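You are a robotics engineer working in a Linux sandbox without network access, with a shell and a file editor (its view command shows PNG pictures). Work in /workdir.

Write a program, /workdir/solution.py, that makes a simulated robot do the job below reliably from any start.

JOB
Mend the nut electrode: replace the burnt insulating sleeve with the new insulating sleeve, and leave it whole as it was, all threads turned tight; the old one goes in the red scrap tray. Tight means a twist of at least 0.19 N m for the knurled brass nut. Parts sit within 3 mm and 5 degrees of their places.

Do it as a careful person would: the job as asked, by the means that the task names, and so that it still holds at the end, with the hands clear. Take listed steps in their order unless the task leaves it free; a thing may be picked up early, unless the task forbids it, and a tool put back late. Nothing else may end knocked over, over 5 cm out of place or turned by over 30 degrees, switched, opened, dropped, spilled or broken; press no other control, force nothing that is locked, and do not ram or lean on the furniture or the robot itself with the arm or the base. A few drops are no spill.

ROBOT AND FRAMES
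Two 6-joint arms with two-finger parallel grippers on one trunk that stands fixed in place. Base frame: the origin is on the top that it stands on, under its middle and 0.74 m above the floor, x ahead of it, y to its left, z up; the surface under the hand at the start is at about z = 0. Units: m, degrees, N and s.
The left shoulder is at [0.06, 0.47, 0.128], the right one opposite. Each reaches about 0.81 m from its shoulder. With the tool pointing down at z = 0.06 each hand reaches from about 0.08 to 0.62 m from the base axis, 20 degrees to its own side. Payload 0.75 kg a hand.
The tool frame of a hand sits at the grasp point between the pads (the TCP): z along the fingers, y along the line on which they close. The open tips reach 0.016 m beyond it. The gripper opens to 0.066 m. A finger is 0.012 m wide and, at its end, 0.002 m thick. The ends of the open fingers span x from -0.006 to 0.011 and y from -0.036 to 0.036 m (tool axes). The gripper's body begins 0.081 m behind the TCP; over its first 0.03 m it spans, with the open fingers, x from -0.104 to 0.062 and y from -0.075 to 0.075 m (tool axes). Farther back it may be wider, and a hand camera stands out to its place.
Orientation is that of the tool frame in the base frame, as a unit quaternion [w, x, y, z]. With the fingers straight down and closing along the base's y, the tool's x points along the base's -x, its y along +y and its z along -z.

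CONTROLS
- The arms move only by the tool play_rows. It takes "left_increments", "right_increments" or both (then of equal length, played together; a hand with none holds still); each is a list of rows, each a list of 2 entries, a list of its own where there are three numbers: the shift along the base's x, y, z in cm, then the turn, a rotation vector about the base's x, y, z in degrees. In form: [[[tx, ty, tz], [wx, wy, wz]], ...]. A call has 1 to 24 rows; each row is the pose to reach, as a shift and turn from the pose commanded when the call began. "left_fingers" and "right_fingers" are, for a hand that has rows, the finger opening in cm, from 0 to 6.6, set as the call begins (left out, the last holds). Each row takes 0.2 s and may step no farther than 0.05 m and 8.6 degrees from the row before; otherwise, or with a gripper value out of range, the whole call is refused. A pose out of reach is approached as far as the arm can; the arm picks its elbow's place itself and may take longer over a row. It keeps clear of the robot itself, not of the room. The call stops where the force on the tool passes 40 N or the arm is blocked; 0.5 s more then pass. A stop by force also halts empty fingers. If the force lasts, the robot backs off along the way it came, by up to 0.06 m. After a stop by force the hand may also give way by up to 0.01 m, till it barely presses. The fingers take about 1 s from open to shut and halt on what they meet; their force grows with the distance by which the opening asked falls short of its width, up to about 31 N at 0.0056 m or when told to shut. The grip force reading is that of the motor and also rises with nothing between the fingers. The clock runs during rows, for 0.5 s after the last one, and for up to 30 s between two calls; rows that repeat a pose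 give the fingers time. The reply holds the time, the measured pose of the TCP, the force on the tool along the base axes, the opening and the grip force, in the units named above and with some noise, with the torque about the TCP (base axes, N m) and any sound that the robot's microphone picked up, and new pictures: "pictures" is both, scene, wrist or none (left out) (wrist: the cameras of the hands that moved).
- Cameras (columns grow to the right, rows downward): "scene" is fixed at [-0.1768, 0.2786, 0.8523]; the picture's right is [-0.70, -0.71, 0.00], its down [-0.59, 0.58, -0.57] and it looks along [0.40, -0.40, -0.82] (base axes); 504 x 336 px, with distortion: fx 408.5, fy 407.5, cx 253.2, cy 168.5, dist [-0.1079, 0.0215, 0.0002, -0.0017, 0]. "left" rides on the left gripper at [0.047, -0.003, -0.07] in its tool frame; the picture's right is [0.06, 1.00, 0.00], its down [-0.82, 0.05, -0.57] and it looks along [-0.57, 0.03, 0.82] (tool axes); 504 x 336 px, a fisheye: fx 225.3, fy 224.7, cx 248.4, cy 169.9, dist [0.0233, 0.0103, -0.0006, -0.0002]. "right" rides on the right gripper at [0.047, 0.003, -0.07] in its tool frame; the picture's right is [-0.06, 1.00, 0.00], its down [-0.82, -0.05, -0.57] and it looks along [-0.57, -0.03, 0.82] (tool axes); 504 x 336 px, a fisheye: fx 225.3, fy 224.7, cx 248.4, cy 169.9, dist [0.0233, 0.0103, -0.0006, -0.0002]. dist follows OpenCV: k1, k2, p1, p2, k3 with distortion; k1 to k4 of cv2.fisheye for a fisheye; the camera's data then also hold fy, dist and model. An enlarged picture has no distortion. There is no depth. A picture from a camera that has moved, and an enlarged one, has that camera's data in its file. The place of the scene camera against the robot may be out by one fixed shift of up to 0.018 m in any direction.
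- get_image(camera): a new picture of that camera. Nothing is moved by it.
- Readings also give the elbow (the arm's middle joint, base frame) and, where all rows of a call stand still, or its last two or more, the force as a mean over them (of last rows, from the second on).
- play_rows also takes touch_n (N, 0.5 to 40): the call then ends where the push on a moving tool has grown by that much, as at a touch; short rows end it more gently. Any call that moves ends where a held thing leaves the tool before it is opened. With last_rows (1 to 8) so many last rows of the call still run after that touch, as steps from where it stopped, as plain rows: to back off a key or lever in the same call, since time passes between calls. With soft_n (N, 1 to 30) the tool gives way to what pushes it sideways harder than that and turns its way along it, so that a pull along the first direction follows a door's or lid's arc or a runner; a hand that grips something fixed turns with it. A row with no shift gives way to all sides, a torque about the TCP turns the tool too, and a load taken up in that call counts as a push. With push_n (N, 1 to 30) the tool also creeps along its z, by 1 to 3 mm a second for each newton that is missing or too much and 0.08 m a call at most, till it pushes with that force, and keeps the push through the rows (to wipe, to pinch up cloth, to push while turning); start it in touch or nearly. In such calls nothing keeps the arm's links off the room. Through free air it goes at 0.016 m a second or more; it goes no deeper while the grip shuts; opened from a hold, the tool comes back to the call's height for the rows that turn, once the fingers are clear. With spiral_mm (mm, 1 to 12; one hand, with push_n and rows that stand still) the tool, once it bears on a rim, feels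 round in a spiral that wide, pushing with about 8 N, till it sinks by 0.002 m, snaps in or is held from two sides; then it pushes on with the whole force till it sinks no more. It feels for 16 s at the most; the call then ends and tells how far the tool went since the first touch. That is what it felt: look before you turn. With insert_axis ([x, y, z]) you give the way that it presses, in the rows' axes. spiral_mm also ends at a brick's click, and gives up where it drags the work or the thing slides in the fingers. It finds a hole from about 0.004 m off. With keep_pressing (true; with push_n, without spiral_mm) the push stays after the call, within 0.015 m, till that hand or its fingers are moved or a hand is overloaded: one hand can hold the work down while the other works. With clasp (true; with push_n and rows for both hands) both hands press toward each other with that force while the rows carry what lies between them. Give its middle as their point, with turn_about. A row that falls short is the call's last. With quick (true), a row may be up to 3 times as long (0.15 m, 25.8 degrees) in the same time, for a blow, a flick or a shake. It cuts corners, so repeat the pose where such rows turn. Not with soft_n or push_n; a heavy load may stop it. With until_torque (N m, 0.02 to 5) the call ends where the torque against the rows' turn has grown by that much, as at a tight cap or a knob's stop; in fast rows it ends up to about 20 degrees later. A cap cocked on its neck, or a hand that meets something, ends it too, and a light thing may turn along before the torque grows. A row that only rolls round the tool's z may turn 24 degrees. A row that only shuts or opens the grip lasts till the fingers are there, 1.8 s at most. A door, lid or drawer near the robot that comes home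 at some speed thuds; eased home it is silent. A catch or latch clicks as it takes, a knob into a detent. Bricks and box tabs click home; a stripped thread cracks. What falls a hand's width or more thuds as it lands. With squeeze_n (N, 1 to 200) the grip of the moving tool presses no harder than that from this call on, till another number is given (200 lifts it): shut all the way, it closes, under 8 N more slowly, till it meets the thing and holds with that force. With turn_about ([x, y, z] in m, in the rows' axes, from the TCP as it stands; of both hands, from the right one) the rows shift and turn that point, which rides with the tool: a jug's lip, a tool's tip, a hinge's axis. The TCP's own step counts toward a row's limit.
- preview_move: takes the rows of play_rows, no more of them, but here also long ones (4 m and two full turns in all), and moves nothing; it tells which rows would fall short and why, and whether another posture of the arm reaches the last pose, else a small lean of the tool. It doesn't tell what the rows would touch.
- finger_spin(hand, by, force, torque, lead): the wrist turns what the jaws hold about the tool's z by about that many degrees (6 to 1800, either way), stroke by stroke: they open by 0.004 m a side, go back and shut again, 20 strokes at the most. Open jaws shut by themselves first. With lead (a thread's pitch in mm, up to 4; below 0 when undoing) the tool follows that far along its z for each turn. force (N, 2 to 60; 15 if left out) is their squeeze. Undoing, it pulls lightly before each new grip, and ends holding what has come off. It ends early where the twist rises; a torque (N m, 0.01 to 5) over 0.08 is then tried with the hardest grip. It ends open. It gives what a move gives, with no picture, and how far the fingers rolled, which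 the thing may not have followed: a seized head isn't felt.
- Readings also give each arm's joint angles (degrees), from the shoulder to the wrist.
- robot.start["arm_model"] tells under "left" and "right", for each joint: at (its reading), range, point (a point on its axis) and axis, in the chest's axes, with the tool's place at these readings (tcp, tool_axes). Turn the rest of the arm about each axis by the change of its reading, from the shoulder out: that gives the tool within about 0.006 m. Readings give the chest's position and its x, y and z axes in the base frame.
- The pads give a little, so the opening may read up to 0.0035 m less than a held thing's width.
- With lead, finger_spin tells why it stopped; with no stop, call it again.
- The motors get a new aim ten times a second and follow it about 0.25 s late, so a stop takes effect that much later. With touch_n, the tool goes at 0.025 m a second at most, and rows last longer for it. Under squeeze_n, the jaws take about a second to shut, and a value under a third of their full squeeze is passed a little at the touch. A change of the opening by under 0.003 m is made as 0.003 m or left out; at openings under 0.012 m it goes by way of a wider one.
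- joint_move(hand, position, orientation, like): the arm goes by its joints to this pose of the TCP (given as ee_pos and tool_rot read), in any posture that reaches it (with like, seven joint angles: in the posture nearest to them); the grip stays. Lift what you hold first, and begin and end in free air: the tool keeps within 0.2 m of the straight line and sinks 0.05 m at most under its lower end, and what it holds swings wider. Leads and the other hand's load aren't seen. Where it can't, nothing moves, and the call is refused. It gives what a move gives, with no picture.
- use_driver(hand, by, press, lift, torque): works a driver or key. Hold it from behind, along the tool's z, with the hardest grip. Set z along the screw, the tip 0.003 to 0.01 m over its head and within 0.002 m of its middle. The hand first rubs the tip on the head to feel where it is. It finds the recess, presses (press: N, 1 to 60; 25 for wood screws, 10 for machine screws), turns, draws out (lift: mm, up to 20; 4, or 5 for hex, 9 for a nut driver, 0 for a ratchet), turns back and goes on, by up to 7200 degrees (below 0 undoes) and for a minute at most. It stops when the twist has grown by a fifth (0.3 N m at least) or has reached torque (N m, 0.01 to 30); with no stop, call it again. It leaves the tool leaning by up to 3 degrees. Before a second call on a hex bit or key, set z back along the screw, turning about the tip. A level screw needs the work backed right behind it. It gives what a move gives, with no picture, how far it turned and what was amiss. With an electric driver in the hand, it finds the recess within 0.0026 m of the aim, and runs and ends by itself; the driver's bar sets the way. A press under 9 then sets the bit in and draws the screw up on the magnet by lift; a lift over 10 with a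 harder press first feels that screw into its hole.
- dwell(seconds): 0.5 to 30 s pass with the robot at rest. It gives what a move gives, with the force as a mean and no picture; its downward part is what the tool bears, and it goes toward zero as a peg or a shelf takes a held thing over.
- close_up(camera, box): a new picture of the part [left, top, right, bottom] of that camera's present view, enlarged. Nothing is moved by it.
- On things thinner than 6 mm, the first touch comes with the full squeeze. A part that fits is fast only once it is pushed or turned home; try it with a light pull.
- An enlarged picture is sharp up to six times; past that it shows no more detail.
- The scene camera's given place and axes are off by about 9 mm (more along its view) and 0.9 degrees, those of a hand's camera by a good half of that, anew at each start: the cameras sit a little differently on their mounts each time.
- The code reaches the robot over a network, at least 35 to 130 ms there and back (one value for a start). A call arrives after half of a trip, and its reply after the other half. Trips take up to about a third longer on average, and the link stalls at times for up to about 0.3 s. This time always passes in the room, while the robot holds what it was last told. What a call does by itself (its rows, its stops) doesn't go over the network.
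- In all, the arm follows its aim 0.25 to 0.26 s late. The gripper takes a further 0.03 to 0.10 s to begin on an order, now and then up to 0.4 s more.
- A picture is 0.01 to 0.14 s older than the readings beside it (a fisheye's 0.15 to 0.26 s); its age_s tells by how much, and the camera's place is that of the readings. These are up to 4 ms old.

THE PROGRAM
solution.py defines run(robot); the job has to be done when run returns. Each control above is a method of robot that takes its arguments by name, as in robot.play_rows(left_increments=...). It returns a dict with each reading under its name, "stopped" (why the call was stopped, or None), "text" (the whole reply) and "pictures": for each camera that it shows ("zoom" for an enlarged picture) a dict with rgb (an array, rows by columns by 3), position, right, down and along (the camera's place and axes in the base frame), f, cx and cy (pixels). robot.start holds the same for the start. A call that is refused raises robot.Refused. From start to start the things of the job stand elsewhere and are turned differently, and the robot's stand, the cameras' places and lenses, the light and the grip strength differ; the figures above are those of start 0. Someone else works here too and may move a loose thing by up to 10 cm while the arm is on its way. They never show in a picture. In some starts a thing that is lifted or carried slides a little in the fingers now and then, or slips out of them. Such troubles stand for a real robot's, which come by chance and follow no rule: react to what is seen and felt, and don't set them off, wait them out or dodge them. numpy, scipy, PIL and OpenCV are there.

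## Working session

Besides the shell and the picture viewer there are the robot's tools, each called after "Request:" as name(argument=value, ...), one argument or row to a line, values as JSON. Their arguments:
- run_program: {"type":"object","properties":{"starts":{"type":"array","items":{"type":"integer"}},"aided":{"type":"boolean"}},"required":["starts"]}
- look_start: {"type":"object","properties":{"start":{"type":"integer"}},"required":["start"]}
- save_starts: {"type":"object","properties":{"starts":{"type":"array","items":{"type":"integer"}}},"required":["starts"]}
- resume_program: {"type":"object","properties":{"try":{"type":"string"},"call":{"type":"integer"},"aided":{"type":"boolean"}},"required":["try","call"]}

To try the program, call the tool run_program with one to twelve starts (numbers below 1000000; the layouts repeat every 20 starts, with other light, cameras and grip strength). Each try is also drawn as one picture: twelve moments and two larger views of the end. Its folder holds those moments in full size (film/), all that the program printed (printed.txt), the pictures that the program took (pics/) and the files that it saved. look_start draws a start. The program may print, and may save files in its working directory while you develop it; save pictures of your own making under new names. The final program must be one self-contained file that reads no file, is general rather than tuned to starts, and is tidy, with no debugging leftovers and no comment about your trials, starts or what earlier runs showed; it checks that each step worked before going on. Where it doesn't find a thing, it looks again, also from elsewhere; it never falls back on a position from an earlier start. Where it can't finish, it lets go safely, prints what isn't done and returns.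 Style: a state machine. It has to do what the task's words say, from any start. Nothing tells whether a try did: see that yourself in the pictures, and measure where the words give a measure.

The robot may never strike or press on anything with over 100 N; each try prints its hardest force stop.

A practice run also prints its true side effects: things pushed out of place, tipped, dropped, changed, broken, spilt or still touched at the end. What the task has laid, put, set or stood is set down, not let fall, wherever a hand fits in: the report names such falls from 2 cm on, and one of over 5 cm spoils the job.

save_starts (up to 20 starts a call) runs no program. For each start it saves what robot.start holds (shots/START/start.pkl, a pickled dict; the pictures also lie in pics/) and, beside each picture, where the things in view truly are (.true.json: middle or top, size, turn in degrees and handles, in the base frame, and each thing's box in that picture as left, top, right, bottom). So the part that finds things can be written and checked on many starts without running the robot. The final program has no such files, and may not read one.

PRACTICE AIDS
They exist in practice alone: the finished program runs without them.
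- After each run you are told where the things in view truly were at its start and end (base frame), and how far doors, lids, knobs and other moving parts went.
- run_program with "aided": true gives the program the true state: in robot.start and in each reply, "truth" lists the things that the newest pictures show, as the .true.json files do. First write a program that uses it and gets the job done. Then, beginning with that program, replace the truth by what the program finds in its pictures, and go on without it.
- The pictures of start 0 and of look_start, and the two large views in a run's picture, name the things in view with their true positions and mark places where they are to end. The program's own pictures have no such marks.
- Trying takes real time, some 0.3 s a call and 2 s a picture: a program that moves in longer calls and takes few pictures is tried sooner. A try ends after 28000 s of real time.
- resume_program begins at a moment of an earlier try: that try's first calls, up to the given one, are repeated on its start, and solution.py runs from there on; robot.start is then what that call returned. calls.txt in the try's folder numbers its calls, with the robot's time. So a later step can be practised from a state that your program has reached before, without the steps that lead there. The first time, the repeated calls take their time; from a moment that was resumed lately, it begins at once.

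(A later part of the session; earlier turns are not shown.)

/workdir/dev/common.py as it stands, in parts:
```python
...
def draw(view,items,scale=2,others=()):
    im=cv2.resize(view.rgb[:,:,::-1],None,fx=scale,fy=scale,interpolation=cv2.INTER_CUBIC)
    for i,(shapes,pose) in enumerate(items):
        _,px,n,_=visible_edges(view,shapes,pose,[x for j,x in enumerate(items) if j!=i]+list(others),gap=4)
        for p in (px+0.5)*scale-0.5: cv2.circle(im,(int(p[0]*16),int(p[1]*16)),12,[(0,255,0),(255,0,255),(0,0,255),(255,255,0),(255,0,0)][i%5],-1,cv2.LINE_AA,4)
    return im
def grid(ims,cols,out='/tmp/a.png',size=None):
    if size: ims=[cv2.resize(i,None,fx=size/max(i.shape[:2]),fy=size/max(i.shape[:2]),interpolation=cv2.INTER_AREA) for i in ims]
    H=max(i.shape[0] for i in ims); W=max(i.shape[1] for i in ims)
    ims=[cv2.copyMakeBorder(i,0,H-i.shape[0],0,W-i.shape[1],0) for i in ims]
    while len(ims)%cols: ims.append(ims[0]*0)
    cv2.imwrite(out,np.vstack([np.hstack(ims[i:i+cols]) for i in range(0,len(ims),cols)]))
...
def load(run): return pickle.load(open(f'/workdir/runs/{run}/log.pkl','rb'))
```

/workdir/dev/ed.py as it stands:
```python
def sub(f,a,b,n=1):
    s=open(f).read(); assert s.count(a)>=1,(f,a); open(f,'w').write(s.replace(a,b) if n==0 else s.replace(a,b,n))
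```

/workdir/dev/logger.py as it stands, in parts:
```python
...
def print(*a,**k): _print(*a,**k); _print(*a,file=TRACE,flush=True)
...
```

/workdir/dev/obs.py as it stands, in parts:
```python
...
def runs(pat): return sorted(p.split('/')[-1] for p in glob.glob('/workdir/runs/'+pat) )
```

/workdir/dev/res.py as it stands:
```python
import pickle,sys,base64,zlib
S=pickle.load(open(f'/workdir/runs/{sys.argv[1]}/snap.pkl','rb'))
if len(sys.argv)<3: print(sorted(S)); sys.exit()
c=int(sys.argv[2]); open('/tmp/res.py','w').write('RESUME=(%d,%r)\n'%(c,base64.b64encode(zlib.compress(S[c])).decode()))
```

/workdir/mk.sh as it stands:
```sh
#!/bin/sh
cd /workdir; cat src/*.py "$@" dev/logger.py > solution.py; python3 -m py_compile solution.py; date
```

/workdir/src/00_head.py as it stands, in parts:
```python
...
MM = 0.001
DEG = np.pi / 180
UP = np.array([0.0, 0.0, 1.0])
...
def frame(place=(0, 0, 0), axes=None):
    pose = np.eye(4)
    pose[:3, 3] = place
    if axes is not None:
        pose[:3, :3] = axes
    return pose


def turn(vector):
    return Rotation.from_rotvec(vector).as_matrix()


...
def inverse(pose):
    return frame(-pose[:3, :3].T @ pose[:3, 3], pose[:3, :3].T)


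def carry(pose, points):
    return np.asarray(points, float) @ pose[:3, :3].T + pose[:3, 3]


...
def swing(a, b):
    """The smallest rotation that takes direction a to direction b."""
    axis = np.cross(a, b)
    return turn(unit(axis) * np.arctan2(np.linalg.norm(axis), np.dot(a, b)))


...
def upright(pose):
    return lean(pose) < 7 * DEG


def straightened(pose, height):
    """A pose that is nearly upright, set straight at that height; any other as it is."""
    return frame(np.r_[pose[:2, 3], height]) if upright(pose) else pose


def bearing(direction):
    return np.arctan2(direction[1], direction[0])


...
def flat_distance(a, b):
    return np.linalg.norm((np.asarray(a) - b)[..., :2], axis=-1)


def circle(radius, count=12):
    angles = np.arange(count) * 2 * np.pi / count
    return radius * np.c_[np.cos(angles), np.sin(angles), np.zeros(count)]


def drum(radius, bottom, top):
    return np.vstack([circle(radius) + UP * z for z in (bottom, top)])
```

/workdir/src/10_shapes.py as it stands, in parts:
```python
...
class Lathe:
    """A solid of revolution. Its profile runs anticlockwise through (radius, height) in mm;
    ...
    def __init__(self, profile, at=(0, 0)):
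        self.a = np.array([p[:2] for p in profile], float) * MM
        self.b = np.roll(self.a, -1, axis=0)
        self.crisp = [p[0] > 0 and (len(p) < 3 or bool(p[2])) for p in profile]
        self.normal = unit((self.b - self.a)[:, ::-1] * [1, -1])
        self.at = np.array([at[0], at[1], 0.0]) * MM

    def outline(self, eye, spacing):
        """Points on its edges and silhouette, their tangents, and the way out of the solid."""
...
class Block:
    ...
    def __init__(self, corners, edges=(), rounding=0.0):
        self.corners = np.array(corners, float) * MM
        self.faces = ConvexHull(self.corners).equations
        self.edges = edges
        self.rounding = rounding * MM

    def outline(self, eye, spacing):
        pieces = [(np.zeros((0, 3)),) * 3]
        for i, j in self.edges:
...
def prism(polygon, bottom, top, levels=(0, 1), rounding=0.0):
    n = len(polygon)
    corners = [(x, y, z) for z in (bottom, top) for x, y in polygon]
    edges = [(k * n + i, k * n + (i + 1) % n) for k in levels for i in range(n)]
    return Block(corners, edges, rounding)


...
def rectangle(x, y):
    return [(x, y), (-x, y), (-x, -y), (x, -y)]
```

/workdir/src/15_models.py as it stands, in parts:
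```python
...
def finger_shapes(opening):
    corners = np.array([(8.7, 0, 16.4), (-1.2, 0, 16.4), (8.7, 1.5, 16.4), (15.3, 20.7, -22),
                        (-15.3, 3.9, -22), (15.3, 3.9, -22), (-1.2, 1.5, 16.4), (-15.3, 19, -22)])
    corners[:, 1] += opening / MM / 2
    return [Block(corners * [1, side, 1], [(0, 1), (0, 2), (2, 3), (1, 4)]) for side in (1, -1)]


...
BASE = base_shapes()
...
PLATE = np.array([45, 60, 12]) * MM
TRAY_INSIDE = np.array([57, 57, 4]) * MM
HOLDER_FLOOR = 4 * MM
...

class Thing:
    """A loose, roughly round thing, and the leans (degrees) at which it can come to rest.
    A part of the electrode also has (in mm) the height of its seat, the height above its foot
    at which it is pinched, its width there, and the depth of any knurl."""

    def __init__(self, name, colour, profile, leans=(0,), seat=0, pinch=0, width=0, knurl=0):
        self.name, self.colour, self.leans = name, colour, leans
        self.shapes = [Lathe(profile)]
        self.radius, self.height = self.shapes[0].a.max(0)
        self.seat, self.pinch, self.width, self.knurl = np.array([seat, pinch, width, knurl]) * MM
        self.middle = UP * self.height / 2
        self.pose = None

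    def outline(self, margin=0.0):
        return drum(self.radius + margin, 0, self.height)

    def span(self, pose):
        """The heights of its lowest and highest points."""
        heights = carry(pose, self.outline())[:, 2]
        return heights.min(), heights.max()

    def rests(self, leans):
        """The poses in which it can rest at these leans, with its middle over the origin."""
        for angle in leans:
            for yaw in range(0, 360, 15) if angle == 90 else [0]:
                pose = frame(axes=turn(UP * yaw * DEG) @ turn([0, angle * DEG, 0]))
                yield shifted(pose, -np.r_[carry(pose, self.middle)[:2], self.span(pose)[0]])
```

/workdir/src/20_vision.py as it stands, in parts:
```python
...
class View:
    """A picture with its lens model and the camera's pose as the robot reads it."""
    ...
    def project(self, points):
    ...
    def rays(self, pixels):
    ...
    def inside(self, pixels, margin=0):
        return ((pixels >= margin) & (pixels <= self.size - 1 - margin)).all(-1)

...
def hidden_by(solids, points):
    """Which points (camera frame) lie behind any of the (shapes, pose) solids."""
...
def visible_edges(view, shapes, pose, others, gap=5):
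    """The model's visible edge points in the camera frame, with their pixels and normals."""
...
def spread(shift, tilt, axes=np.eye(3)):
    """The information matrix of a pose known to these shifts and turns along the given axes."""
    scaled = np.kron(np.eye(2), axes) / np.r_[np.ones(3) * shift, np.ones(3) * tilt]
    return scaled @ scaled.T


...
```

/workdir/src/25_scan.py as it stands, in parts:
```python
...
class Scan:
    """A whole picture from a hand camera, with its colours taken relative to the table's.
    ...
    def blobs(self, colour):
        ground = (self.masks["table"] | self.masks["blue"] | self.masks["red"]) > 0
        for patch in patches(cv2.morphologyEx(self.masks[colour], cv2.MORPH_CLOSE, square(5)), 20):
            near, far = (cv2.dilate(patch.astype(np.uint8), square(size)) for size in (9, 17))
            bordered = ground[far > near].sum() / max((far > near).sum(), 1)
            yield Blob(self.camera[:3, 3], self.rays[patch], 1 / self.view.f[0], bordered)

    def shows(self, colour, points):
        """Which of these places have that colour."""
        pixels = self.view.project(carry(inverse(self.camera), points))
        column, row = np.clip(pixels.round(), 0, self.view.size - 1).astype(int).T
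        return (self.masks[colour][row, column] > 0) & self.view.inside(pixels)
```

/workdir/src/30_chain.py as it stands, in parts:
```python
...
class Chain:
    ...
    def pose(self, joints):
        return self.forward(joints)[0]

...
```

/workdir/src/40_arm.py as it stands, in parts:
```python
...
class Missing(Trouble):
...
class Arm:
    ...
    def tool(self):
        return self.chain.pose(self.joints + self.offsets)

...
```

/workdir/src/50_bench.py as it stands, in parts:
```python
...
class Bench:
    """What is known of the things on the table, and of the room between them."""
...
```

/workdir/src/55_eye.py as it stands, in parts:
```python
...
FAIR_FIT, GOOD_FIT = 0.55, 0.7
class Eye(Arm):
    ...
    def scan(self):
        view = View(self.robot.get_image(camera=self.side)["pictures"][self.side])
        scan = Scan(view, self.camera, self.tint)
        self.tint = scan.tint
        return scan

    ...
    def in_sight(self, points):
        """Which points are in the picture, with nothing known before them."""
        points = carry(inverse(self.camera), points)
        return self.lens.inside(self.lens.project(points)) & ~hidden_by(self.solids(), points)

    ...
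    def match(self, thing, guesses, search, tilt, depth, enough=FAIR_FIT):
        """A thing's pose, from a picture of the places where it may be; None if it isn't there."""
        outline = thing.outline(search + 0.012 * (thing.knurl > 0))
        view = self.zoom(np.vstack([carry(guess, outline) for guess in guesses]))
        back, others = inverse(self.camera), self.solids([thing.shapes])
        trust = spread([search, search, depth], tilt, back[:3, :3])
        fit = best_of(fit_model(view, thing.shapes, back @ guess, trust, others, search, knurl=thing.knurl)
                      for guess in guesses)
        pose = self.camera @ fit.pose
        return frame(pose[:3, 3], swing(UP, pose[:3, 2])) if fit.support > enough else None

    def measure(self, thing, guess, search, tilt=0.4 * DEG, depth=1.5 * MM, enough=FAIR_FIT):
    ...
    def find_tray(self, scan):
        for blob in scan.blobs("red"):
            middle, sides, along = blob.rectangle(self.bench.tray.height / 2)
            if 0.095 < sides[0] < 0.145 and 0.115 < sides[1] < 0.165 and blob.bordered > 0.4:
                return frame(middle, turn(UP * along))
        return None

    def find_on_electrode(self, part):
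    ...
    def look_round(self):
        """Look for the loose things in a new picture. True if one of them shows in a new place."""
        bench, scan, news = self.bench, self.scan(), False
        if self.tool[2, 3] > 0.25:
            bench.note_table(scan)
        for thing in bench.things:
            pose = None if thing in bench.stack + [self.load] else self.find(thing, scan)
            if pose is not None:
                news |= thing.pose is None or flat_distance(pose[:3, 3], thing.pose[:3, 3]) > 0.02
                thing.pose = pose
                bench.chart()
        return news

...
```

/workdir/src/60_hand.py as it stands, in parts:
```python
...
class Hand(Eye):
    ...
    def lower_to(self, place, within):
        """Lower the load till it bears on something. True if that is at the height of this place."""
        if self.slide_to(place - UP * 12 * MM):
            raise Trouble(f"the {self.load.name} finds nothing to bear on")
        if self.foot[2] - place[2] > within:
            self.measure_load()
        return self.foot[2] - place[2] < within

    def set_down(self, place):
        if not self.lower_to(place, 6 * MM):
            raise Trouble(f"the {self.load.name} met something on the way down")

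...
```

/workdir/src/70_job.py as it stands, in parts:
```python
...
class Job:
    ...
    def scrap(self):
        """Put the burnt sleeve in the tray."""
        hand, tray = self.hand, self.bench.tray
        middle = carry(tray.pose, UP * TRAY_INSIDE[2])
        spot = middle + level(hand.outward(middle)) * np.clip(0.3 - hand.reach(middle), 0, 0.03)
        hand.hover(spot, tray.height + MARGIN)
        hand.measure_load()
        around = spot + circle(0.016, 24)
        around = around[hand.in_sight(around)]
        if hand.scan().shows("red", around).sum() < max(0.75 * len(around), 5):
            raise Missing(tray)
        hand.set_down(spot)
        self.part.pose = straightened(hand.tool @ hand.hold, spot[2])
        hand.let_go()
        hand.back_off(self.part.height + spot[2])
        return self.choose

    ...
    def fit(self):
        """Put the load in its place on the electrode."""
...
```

```bash
cd /workdir && cat > dev/t6.py <<'E'
exec(open('/workdir/dev/obs.py').read())
ims=[]
for run,i in (('023_start131',40),('023_start130',40),('023_start130',24),('021_start124',271),('021_start126',272),('021_start128',282)):
    L=load(run); n,k,r,pre=L[i]
    assert n=='get_image',n
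    ims.append(r['pictures'][k['camera']]['rgb'][:,:,::-1])
grid(ims,3)
E
python3 dev/t6.py
```

```text
(no output)
```

View /tmp/a.png

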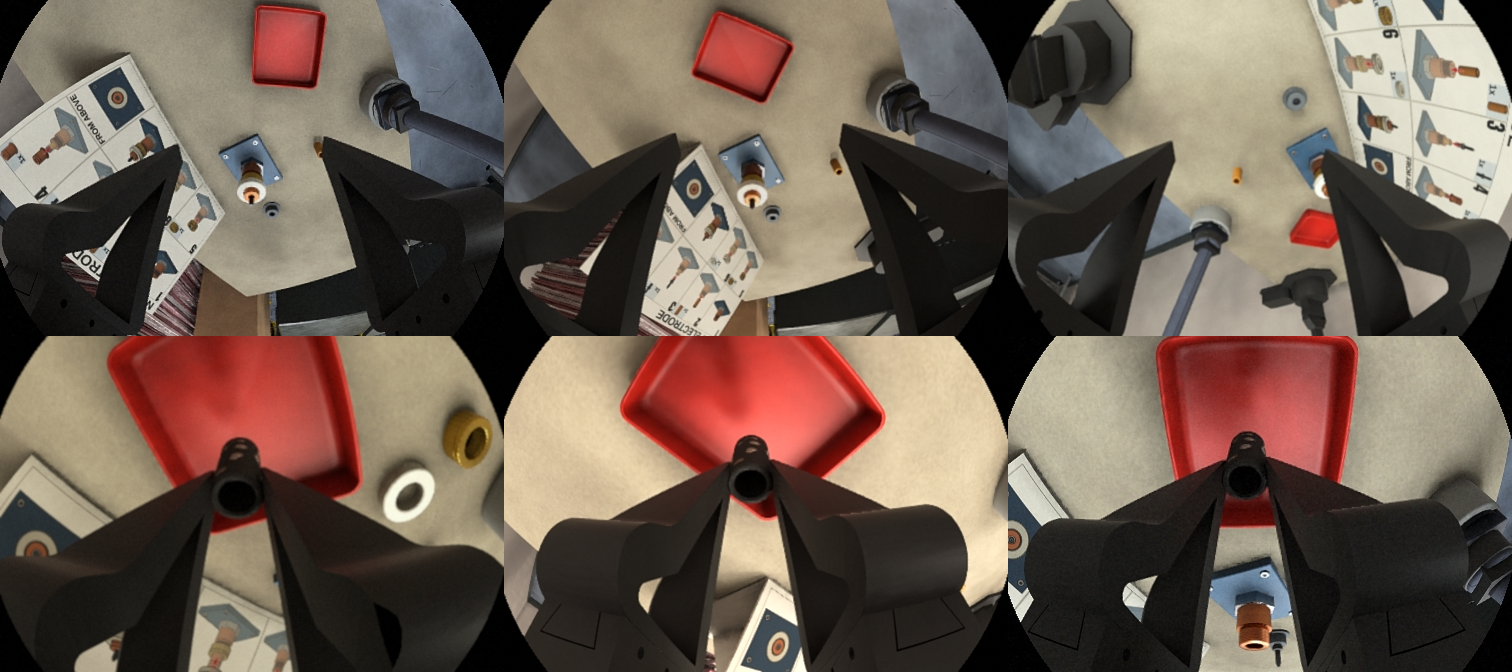

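```bash
cd /workdir && cp -r src dev/old/src_023 && python3 - <<'E'
import re
exec(open('dev/ed.py').read())
sub('src/00_head.py','''    return frame(np.r_[pose[:2, 3], height]) if upright(pose) else pose
''','''    if not upright(pose):
        return pose
    return frame(np.r_[pose[:2, 3], height], swing(pose[:3, 2], UP) @ pose[:3, :3])
''')
sub('src/10_shapes.py','''        self.at = np.array([at[0], at[1], 0.0]) * MM
''','''        self.at = np.array([at[0], at[1], 0.0]) * MM
        self.radius, self.height = self.a.max(0)
''')
sub('src/10_shapes.py','''        self.rounding = rounding * MM
''','''        self.rounding = rounding * MM
        self.radius = np.linalg.norm(self.corners[:, :2], axis=1).max()
        self.height = self.corners[:, 2].max() + self.rounding
''')
s=open('src/15_models.py').read()
a=s.index('RING = '); b=s.index('class Thing')
s=s[:a]+'''RING = Lathe([(14.1, 1.2, 0), (14.8, 0), (25.2, 0, 0), (26.15, 1), (26.15, 12.1), (25.2, 13.1, 0),
              (15.1, 13.1), (14.1, 12.1, 0)])
NUT = Lathe([(16.9, 1.6), (18.2, 0, 0), (21.2, 0, 0), (22.25, 1), (22.3, 18.6, 0), (21.55, 20),
             (14.95, 20.1), (14.2, 19.2, 0), (14.2, 13.5, 0), (16.9, 13.5, 0)])
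HEAD = Lathe([(9.9, 0), (16.35, 1), (16.35, 3.25), (13.6, 3.25, 0), (13.6, 33.2), (12.75, 34.1), (5.8, 34.1),
              (5.5, 33.3, 0), (5.5, 25, 0), (9.9, 25, 0)])
PIN = Lathe([(0, 0), (5, 0, 0), (6.05, 1.1), (6.05, 19.8, 0), (9, 19.8), (9, 25.35), (4.5, 25.35, 0),
             (4.5, 49.7, 0), (2, 55.9), (0, 55.9)])
NEW_SLEEVE = Lathe([(6.4, 0, 0), (9.07, 0.5), (9.07, 37), (7.2, 37.8), (6.4, 37.3, 0)])
OLD_SLEEVE = Lathe([(6.4, 0, 0), (9, 0.5), (9, 37.2), (8.2, 38, 0), (7.1, 38, 0), (6.35, 37.3)])
HOLDER = Lathe([(0, 0), (22, 0), (22, 4), (16, 4), (16, 20.6), (6.7, 20.6), (6.7, 4, 0), (0, 4)])
TRAY = prism(rectangle(63, 53), 2, 28, rounding=2)


'''+s[b:]
s=s.replace('TRAY_INSIDE = np.array([57, 57, 4])','TRAY_INSIDE = np.array([61, 51, 4])')
s=s.replace('''def __init__(self, name, colour, profile, leans''','''def __init__(self, name, colour, shape, leans''').replace('''        self.shapes = [Lathe(profile)]
        self.radius, self.height = self.shapes[0].a.max(0)
''','''        self.shapes, self.radius, self.height = [shape], shape.radius, shape.height
''').replace('"""A loose, roughly round thing, and','"""A loose thing, and')
open('src/15_models.py','w').write(s)
sub('src/55_eye.py','''        trust = spread([search, search, depth], tilt, back[:3, :3])
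''','''        trust = spread([search, search, depth], [tilt, tilt, 6 * DEG], back[:3, :3])
''')
sub('src/55_eye.py','''        pose = self.camera @ fit.pose
        return frame(pose[:3, 3], swing(UP, pose[:3, 2])) if fit.support > enough else None
''','''        return self.camera @ fit.pose if fit.support > enough else None
''')
sub('src/55_eye.py','''        for blob in scan.blobs("red"):
            middle, sides, along = blob.rectangle(self.bench.tray.height / 2)
            if 0.095 < sides[0] < 0.145 and 0.115 < sides[1] < 0.165 and blob.bordered > 0.4:
                return frame(middle, turn(UP * along))
        return None
''','''        tray = self.bench.tray
        for blob in scan.blobs("red"):
            middle, sides, along = blob.rectangle(tray.height / 2)
            if 0.085 < sides[0] and sides[1] < 0.19 and blob.bordered > 0.4 and blob.rays[:, 2].max() < -0.5:
                guesses = [frame(middle, turn(UP * (along + angle * DEG))) for angle in range(0, 180, 10)]
                seen = self.match(tray, guesses, 20 * MM, 0.2 * DEG, MM, GOOD_FIT)
                if seen is not None:
                    return straightened(seen, 0.0)
        return None
''')
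E
cat > dev/t7.py <<'E'
exec(open('/workdir/dev/obs.py').read())
import time
class Fake(Eye):
    def __init__(s,view,h,pre,side):
        s.view,s.h=view,h; s.bench=Bench(); s.load=None; s.pre=pre; s.opening=h['opening']
    camera=property(lambda s:s.h['camera'])
    def zoom(s,*a): return s.view
    def solids(s,but=()):
        back=inverse(s.camera); tool=inverse(s.h['mount'])
        o=[(TH[m].shapes,back@p) for m,p in s.pre['placed'].items() if m!='scrap tray']+[(finger_shapes(s.opening),tool),(BASE,back@s.pre['E'])]
        if s.h['load']: o.append((TH[s.h['load']].shapes,tool@s.h['hold']))
        return o
_b=best_of
def best_of(f):
    global FIT; FIT=_b(f); return FIT
if __name__=='__main__':
  for run in runs('023_*')+runs('021_*'):
    L=load(run); T={}; out=[]
    for i,(n,k,r,pre) in enumerate(L):
        for t in r.get('truth',[]): T[t['name']]=t
        if n=='get_image' and k['camera']!='scene' and 'red scrap tray' in T and i not in (11,13,31,33,38):
            h=pre[k['camera']]; v=View(r['pictures'][k['camera']]); scan=Scan(v,h['camera'],h.get('tint')); FIT=None
            t0=time.time(); p=Fake(v,h,pre,k['camera']).find_tray(scan); t=T['red scrap tray']
            if FIT: 
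                q=h['camera']@FIT.pose
                out.append('%d%s %.2f%s %.0f/%.0f'%(i,k['camera'][0],FIT.support,'' if p is not None else 'X',np.linalg.norm(q[:2,3]-t['centre'][:2])*1000,(bearing(q[:3,0])/DEG-t['yaw']+90)%180-90))
    print(run,' | '.join(out))
  print(time.time()-t0)
E
python3 dev/t7.py
```

```text
023_start130 20l 0.45X 22/88 | 24l 0.27X 14/-0 | 26l 0.37X 23/87 | 40r 0.72 17/89 | 42r 0.62X 19/89 | 44r 0.58X 20/89 | 288r 1.00 8/-1 | 669r 0.68X 11/-1
023_start131 20l 0.35X 5/2 | 24l 0.32X 18/-15 | 26l 0.32X 8/-3 | 40r 0.78 8/0 | 42r 0.50X 17/-89 | 44r 0.40X 6/-89 | 299r 1.00 5/1 | 683r 0.87 6/-0
021_start121 18l 0.40X 14/89 | 22l 0.32X 2/7 | 24l 0.37X 6/1 | 40r 0.58X 13/0 | 42r 0.42X 15/0 | 282r 0.84 10/0
021_start122 40r 0.50X 6/-0 | 269r 0.93 6/-0
021_start124 18l 0.37X 2/0 | 22l 0.33X 5/1 | 24l 0.35X 14/1 | 40r 0.43X 6/0 | 42r 0.68X 12/-89 | 44r 0.43X 6/0 | 271r 1.00 3/0
021_start126 18l 0.32X 26/90 | 22l 0.33X 9/7 | 40r 0.58X 8/0 | 42r 0.48X 10/1 | 272r 1.00 2/-1
021_start127 40r 0.55X 20/89 | 270r 0.93 12/-0
021_start128 18l 0.30X 5/-0 | 22l 0.38X 8/3 | 24l 0.47X 11/3 | 40r 0.62X 15/89 | 42r 0.40X 2/-0 | 282r 0.93 26/-1
021_start130 18l 0.43X 20/85 | 22l 0.27X 15/0 | 24l 0.33X 14/-6 | 40r 0.58X 18/89 | 42r 0.53X 19/89
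021_start131 18l 0.30X 2/1 | 22l 0.38X 5/4 | 24l 0.33X 4/-3 | 40r 0.47X 15/-89 | 42r 0.32X 14/-89 | 70l 0.28X 10/0 | 73l 0.43X 8/3 | 76l 0.40X 10/-3 | 79l 0.28X 16/-89 | 86l 0.47X 15/-90 | 95r 0.87 6/1 | 98r 0.82 6/1 | 101r 0.42X 4/1 | 104r 0.33X 8/-89 | 106r 0.63X 13/-88 | 114r 0.63X 13/-89
021_start132 18l 0.37X 39/83 | 22l 0.32X 29/-13 | 40r 0.67X 4/2 | 42r 0.52X 17/90 | 281r 0.91 3/0 | 303l 0.35X 14/86
021_start133 22l 0.30X 8/84 | 24l 0.30X 12/90 | 40r 0.43X 16/-89 | 271r 0.84 6/0
021_start134 18l 0.30X 11/-1 | 22l 0.37X 8/-4 | 24l 0.37X 11/2 | 40r 0.48X 16/89 | 42r 0.40X 10/-1 | 277r 0.83 5/-1
021_start137 18l 0.35X 15/-89 | 40r 0.43X 13/90 | 42r 0.58X 6/1 | 274r 1.00 2/-0
0.0034928321838378906
```

```bash
cd /workdir && cat > dev/t8.py <<'E'
__name__='x'
exec(open('/workdir/dev/t7.py').read())
ims=[]
for run,i in (('021_start128',282),('021_start127',270),('021_start121',282),('023_start130',288),('023_start130',40),('023_start131',40)):
    L=load(run); n,k,r,pre=L[i]; h=pre[k['camera']]; v=View(r['pictures'][k['camera']]); scan=Scan(v,h['camera'],h.get('tint')); FIT=None
    t=[t for t in r['truth'] if t['name']=='red scrap tray'][0]
    e=Fake(v,h,pre,k['camera']); e.find_tray(scan)
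    tp=inverse(h['camera'])@frame(np.r_[t['centre'][:2],0],turn(UP*t['yaw']*DEG))
    im=draw(v,[([TRAY],FIT.pose)],1,e.solids())
    _,px,_,_=visible_edges(v,[TRAY],tp,e.solids())
    for p in px: cv2.circle(im,(int(p[0]),int(p[1])),1,(255,0,0),-1)
    ims.append(im); print(t,(h['camera']@FIT.pose)[:3,3],pre['E'][:3,3],[t['centre'] for t in r['truth'] if 'pin' in t['name']])
grid(ims,3)
E
python3 dev/t8.py
```

```text
{'name': 'red scrap tray', 'centre': [0.166, -0.162, 0.015], 'size': [0.13, 0.11, 0.03], 'yaw': -113.0, 'tilt': 0, 'foot_top_z': [0.0, 0.03]} [ 0.159 -0.187  0.001] [0.252 0.018 0.   ] [[0.27, 0.16, 0.032], [0.27, 0.16, 0.011]]
{'name': 'red scrap tray', 'centre': [0.147, -0.287, 0.015], 'size': [0.13, 0.11, 0.03], 'yaw': -115.0, 'tilt': 0, 'foot_top_z': [0.0, 0.03]} [ 0.136 -0.291 -0.   ] [0.191 0.017 0.   ] [[0.22, 0.158, 0.032], [0.22, 0.159, 0.011]]
{'name': 'red scrap tray', 'centre': [0.208, -0.194, 0.015], 'size': [0.13, 0.11, 0.03], 'yaw': -93.0, 'tilt': 0, 'foot_top_z': [0.0, 0.03]} [ 0.198 -0.195  0.001] [ 0.289 -0.031  0.   ] [[0.32, 0.109, 0.032], [0.32, 0.109, 0.011]]
{'name': 'red scrap tray', 'centre': [0.216, -0.177, 0.015], 'size': [0.13, 0.11, 0.03], 'yaw': -52.0, 'tilt': 0, 'foot_top_z': [0.0, 0.03]} [ 0.218 -0.185 -0.001] [0.306 0.012 0.   ] [[0.321, 0.16, 0.032], [0.32, 0.16, 0.011]]
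{'name': 'red scrap tray', 'centre': [0.216, -0.177, 0.015], 'size': [0.13, 0.11, 0.03], 'yaw': -52.0, 'tilt': 0, 'foot_top_z': [0.0, 0.03]} [ 0.208 -0.192  0.   ] [0.306 0.012 0.   ] [[0.3, 0.02, 0.096], [0.32, 0.16, 0.011]]
{'name': 'red scrap tray', 'centre': [0.135, -0.162, 0.015], 'size': [0.13, 0.11, 0.03], 'yaw': -122.0, 'tilt': 0, 'foot_top_z': [0.0, 0.03]} [ 0.137 -0.169 -0.001] [0.301 0.017 0.   ] [[0.3, 0.02, 0.096], [0.32, 0.16, 0.011]]
```

View /tmp/a.png

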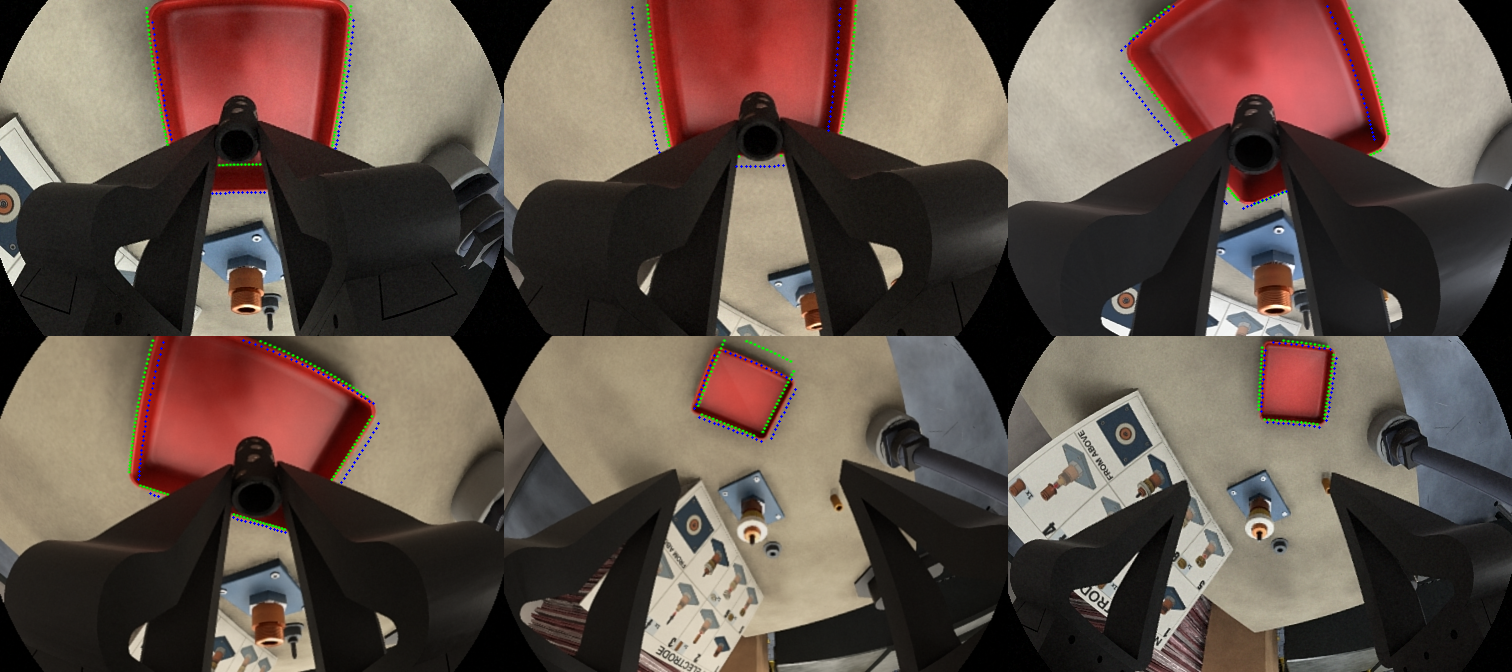

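```bash
cd /workdir && cp dev/old/src_023/*.py src/ && cat > dev/t8.py <<'E'
exec(open('/workdir/dev/obs.py').read())
for run in runs('023_*')+runs('021_*'):
    L=load(run)
    for i,(n,k,r,pre) in enumerate(L):
        if n=='get_image' and pre['state']=='scrap':
            h=pre[k['camera']]; v=View(r['pictures'][k['camera']]); scan=Scan(v,h['camera'],h.get('tint')); back=inverse(h['camera']); tool=inverse(h['mount'])
            o=[(finger_shapes(h['opening']),tool),(TH[h['load']].shapes,tool@h['hold'])]
            spot=np.r_[(h['tool']@h['hold'])[:2,3],0]; t=[t for t in r['truth'] if t['name']=='red scrap tray'][0]
            loc=carry(inverse(frame(np.r_[t['centre'][:2],0],turn(UP*t['yaw']*DEG))),spot)
            out=[]
            for rad in (0.016,0.02,0.025,0.03):
                P=spot+np.vstack([circle(rad,24)+UP*z for z in (0.004,0.03)]); c=carry(back,P); ok=v.inside(v.project(c))&~hidden_by(o,c)
                out.append('%d/%d'%(scan.shows('red',P[ok]).sum(),ok.sum()))
            print(run,i,'room',((np.array([65,55])-np.abs(loc[:2]*1000))).round(),out)
E
python3 dev/t8.py
```

```text
023_start130 288 room [63. 48.] ['36/37', '34/38', '33/37', '29/37']
023_start131 299 room [31. 51.] ['36/37', '37/38', '38/39', '32/38']
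021_start121 282 room [64. 54.] ['35/35', '36/36', '36/36', '36/36']
021_start122 269 room [42. 46.] ['34/34', '34/34', '35/36', '34/34']
021_start124 271 room [52. 47.] ['35/35', '36/37', '36/37', '33/36']
021_start126 272 room [49. 42.] ['34/35', '34/36', '34/35', '34/35']
021_start127 270 room [44. 44.] ['33/36', '34/34', '34/36', '32/34']
021_start128 282 room [61. 46.] ['34/34', '35/36', '35/35', '33/35']
021_start132 281 room [47. 34.] ['36/36', '36/36', '35/37', '33/36']
021_start133 271 room [59. 50.] ['36/36', '35/36', '35/36', '33/36']
021_start134 277 room [56. 53.] ['34/36', '35/36', '35/35', '32/34']
021_start137 274 room [61. 42.] ['35/36', '34/36', '33/37', '31/36']
```

```bash
cd /workdir && python3 - <<'E'
exec(open('dev/ed.py').read())
sub('src/55_eye.py','''            if 0.095 < sides[0] < 0.145 and 0.115 < sides[1] < 0.165 and blob.bordered > 0.4:
''','''            steep = blob.rays[:, 2].max() < -0.5
            if 0.095 < sides[0] < 0.145 and 0.115 < sides[1] < 0.165 and blob.bordered > 0.4 and steep:
''')
sub('src/55_eye.py','''                news |= thing.pose is None or flat_distance(pose[:3, 3], thing.pose[:3, 3]) > 0.02
''','''                moved = np.inf if thing.pose is None else flat_distance(pose[:3, 3], thing.pose[:3, 3])
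                news |= moved > max(0.02, thing.radius / 2)
''')
sub('src/70_job.py','''        around = spot + circle(0.016, 24)
        around = around[hand.in_sight(around)]
        if hand.scan().shows("red", around).sum() < max(0.75 * len(around), 5):
            raise Missing(tray)
        hand.set_down(spot)
''','''        around = spot + drum(0.02, 0, tray.height - spot[2])
        around = around[hand.in_sight(around)]
        over_tray = hand.scan().shows("red", around).sum() >= max(0.8 * len(around), 5)
        if not (over_tray and hand.lower_to(spot, 6 * MM)):
            raise Missing(tray)
''')
E
python3 dev/res.py 023_start131; grep "==" runs/023_start131/trace.txt | tr '\n' ';' | sed 's/  */ /g'; python3 dev/res.py 023_start130;  grep "==" runs/023_start130/trace.txt | tr '\n' ';' | sed 's/  */ /g'
```

```text
[0, 3, 6, 26, 44, 67, 82, 163, 178, 210, 224, 249, 252, 274, 296, 314, 332, 351, 374, 392, 407, 436, 452, 480, 631, 646, 677, 680, 684]
 0 == wake None t=0; 3 == wake None t=6; 6 == calibrate None t=13; 26 == calibrate None t=46; 44 == take_off spatter ring t=77; 55 == lift_clear spatter ring t=93; 67 == park spatter ring t=104; 82 == unscrew brass nut t=120; 151 == lift_clear brass nut t=222; 163 == park brass nut t=232; 178 == take_off copper head t=248; 193 == lift_clear copper head t=266; 210 == park copper head t=282; 224 == take_off guide pin t=296; 240 == lift_clear guide pin t=314; 249 == holster guide pin t=321; 252 == recover guide pin t=324; 252 == holster guide pin t=324; 274 == take_off burnt sleeve t=343; 287 == lift_clear burnt sleeve t=364; 296 == scrap burnt sleeve t=372; 314 == pick_up new sleeve t=390; 332 == fit new sleeve t=416; 351 == pick_up guide pin t=434; 374 == fit guide pin t=456; 392 == pick_up copper head t=473; 407 ==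 fit copper head t=489; 436 == pick_up brass nut t=517; 452 == fit brass nut t=537; 480 == tighten brass nut t=566; 631 == pick_up spatter ring t=727; 646 == fit spatter ring t=744; 677 == inspect None t=776; 680 == search None t=786; 684 == finish None t=788; 686 == report None t=795;[0, 3, 6, 26, 44, 67, 83, 156, 172, 203, 218, 243, 264, 285, 304, 321, 340, 363, 382, 398, 425, 442, 471, 622, 637, 663, 666, 671]
 0 == wake None t=0; 3 == wake None t=7; 6 == calibrate None t=14; 26 == calibrate None t=47; 44 == take_off spatter ring t=79; 55 == lift_clear spatter ring t=95; 67 == park spatter ring t=106; 83 == unscrew brass nut t=124; 144 == lift_clear brass nut t=219; 156 == park brass nut t=230; 172 == take_off copper head t=251; 186 == lift_clear copper head t=266; 203 == park copper head t=282; 218 == take_off guide pin t=298; 233 == lift_clear guide pin t=315; 243 == holster guide pin t=324; 264 == take_off burnt sleeve t=344; 277 == lift_clear burnt sleeve t=365; 285 == scrap burnt sleeve t=372; 304 == pick_up new sleeve t=393; 321 == fit new sleeve t=417; 340 == pick_up guide pin t=435; 363 == fit guide pin t=458; 382 == pick_up copper head t=476; 398 == fit copper head t=494; 425 == pick_up brass nut t=522; 442 == fit brass nut t=540; 471 == tighten brass nut t=569; 622 == pick_up spatter ring t=734; 637 == fit spatter ring t=752; 663 == inspect None t=779; 666 == search None t=790; 671 == finish None t=792; 673 == report None t=801;
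```

```bash
cd /workdir && ./mk.sh
```

```text
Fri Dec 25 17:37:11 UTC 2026
```

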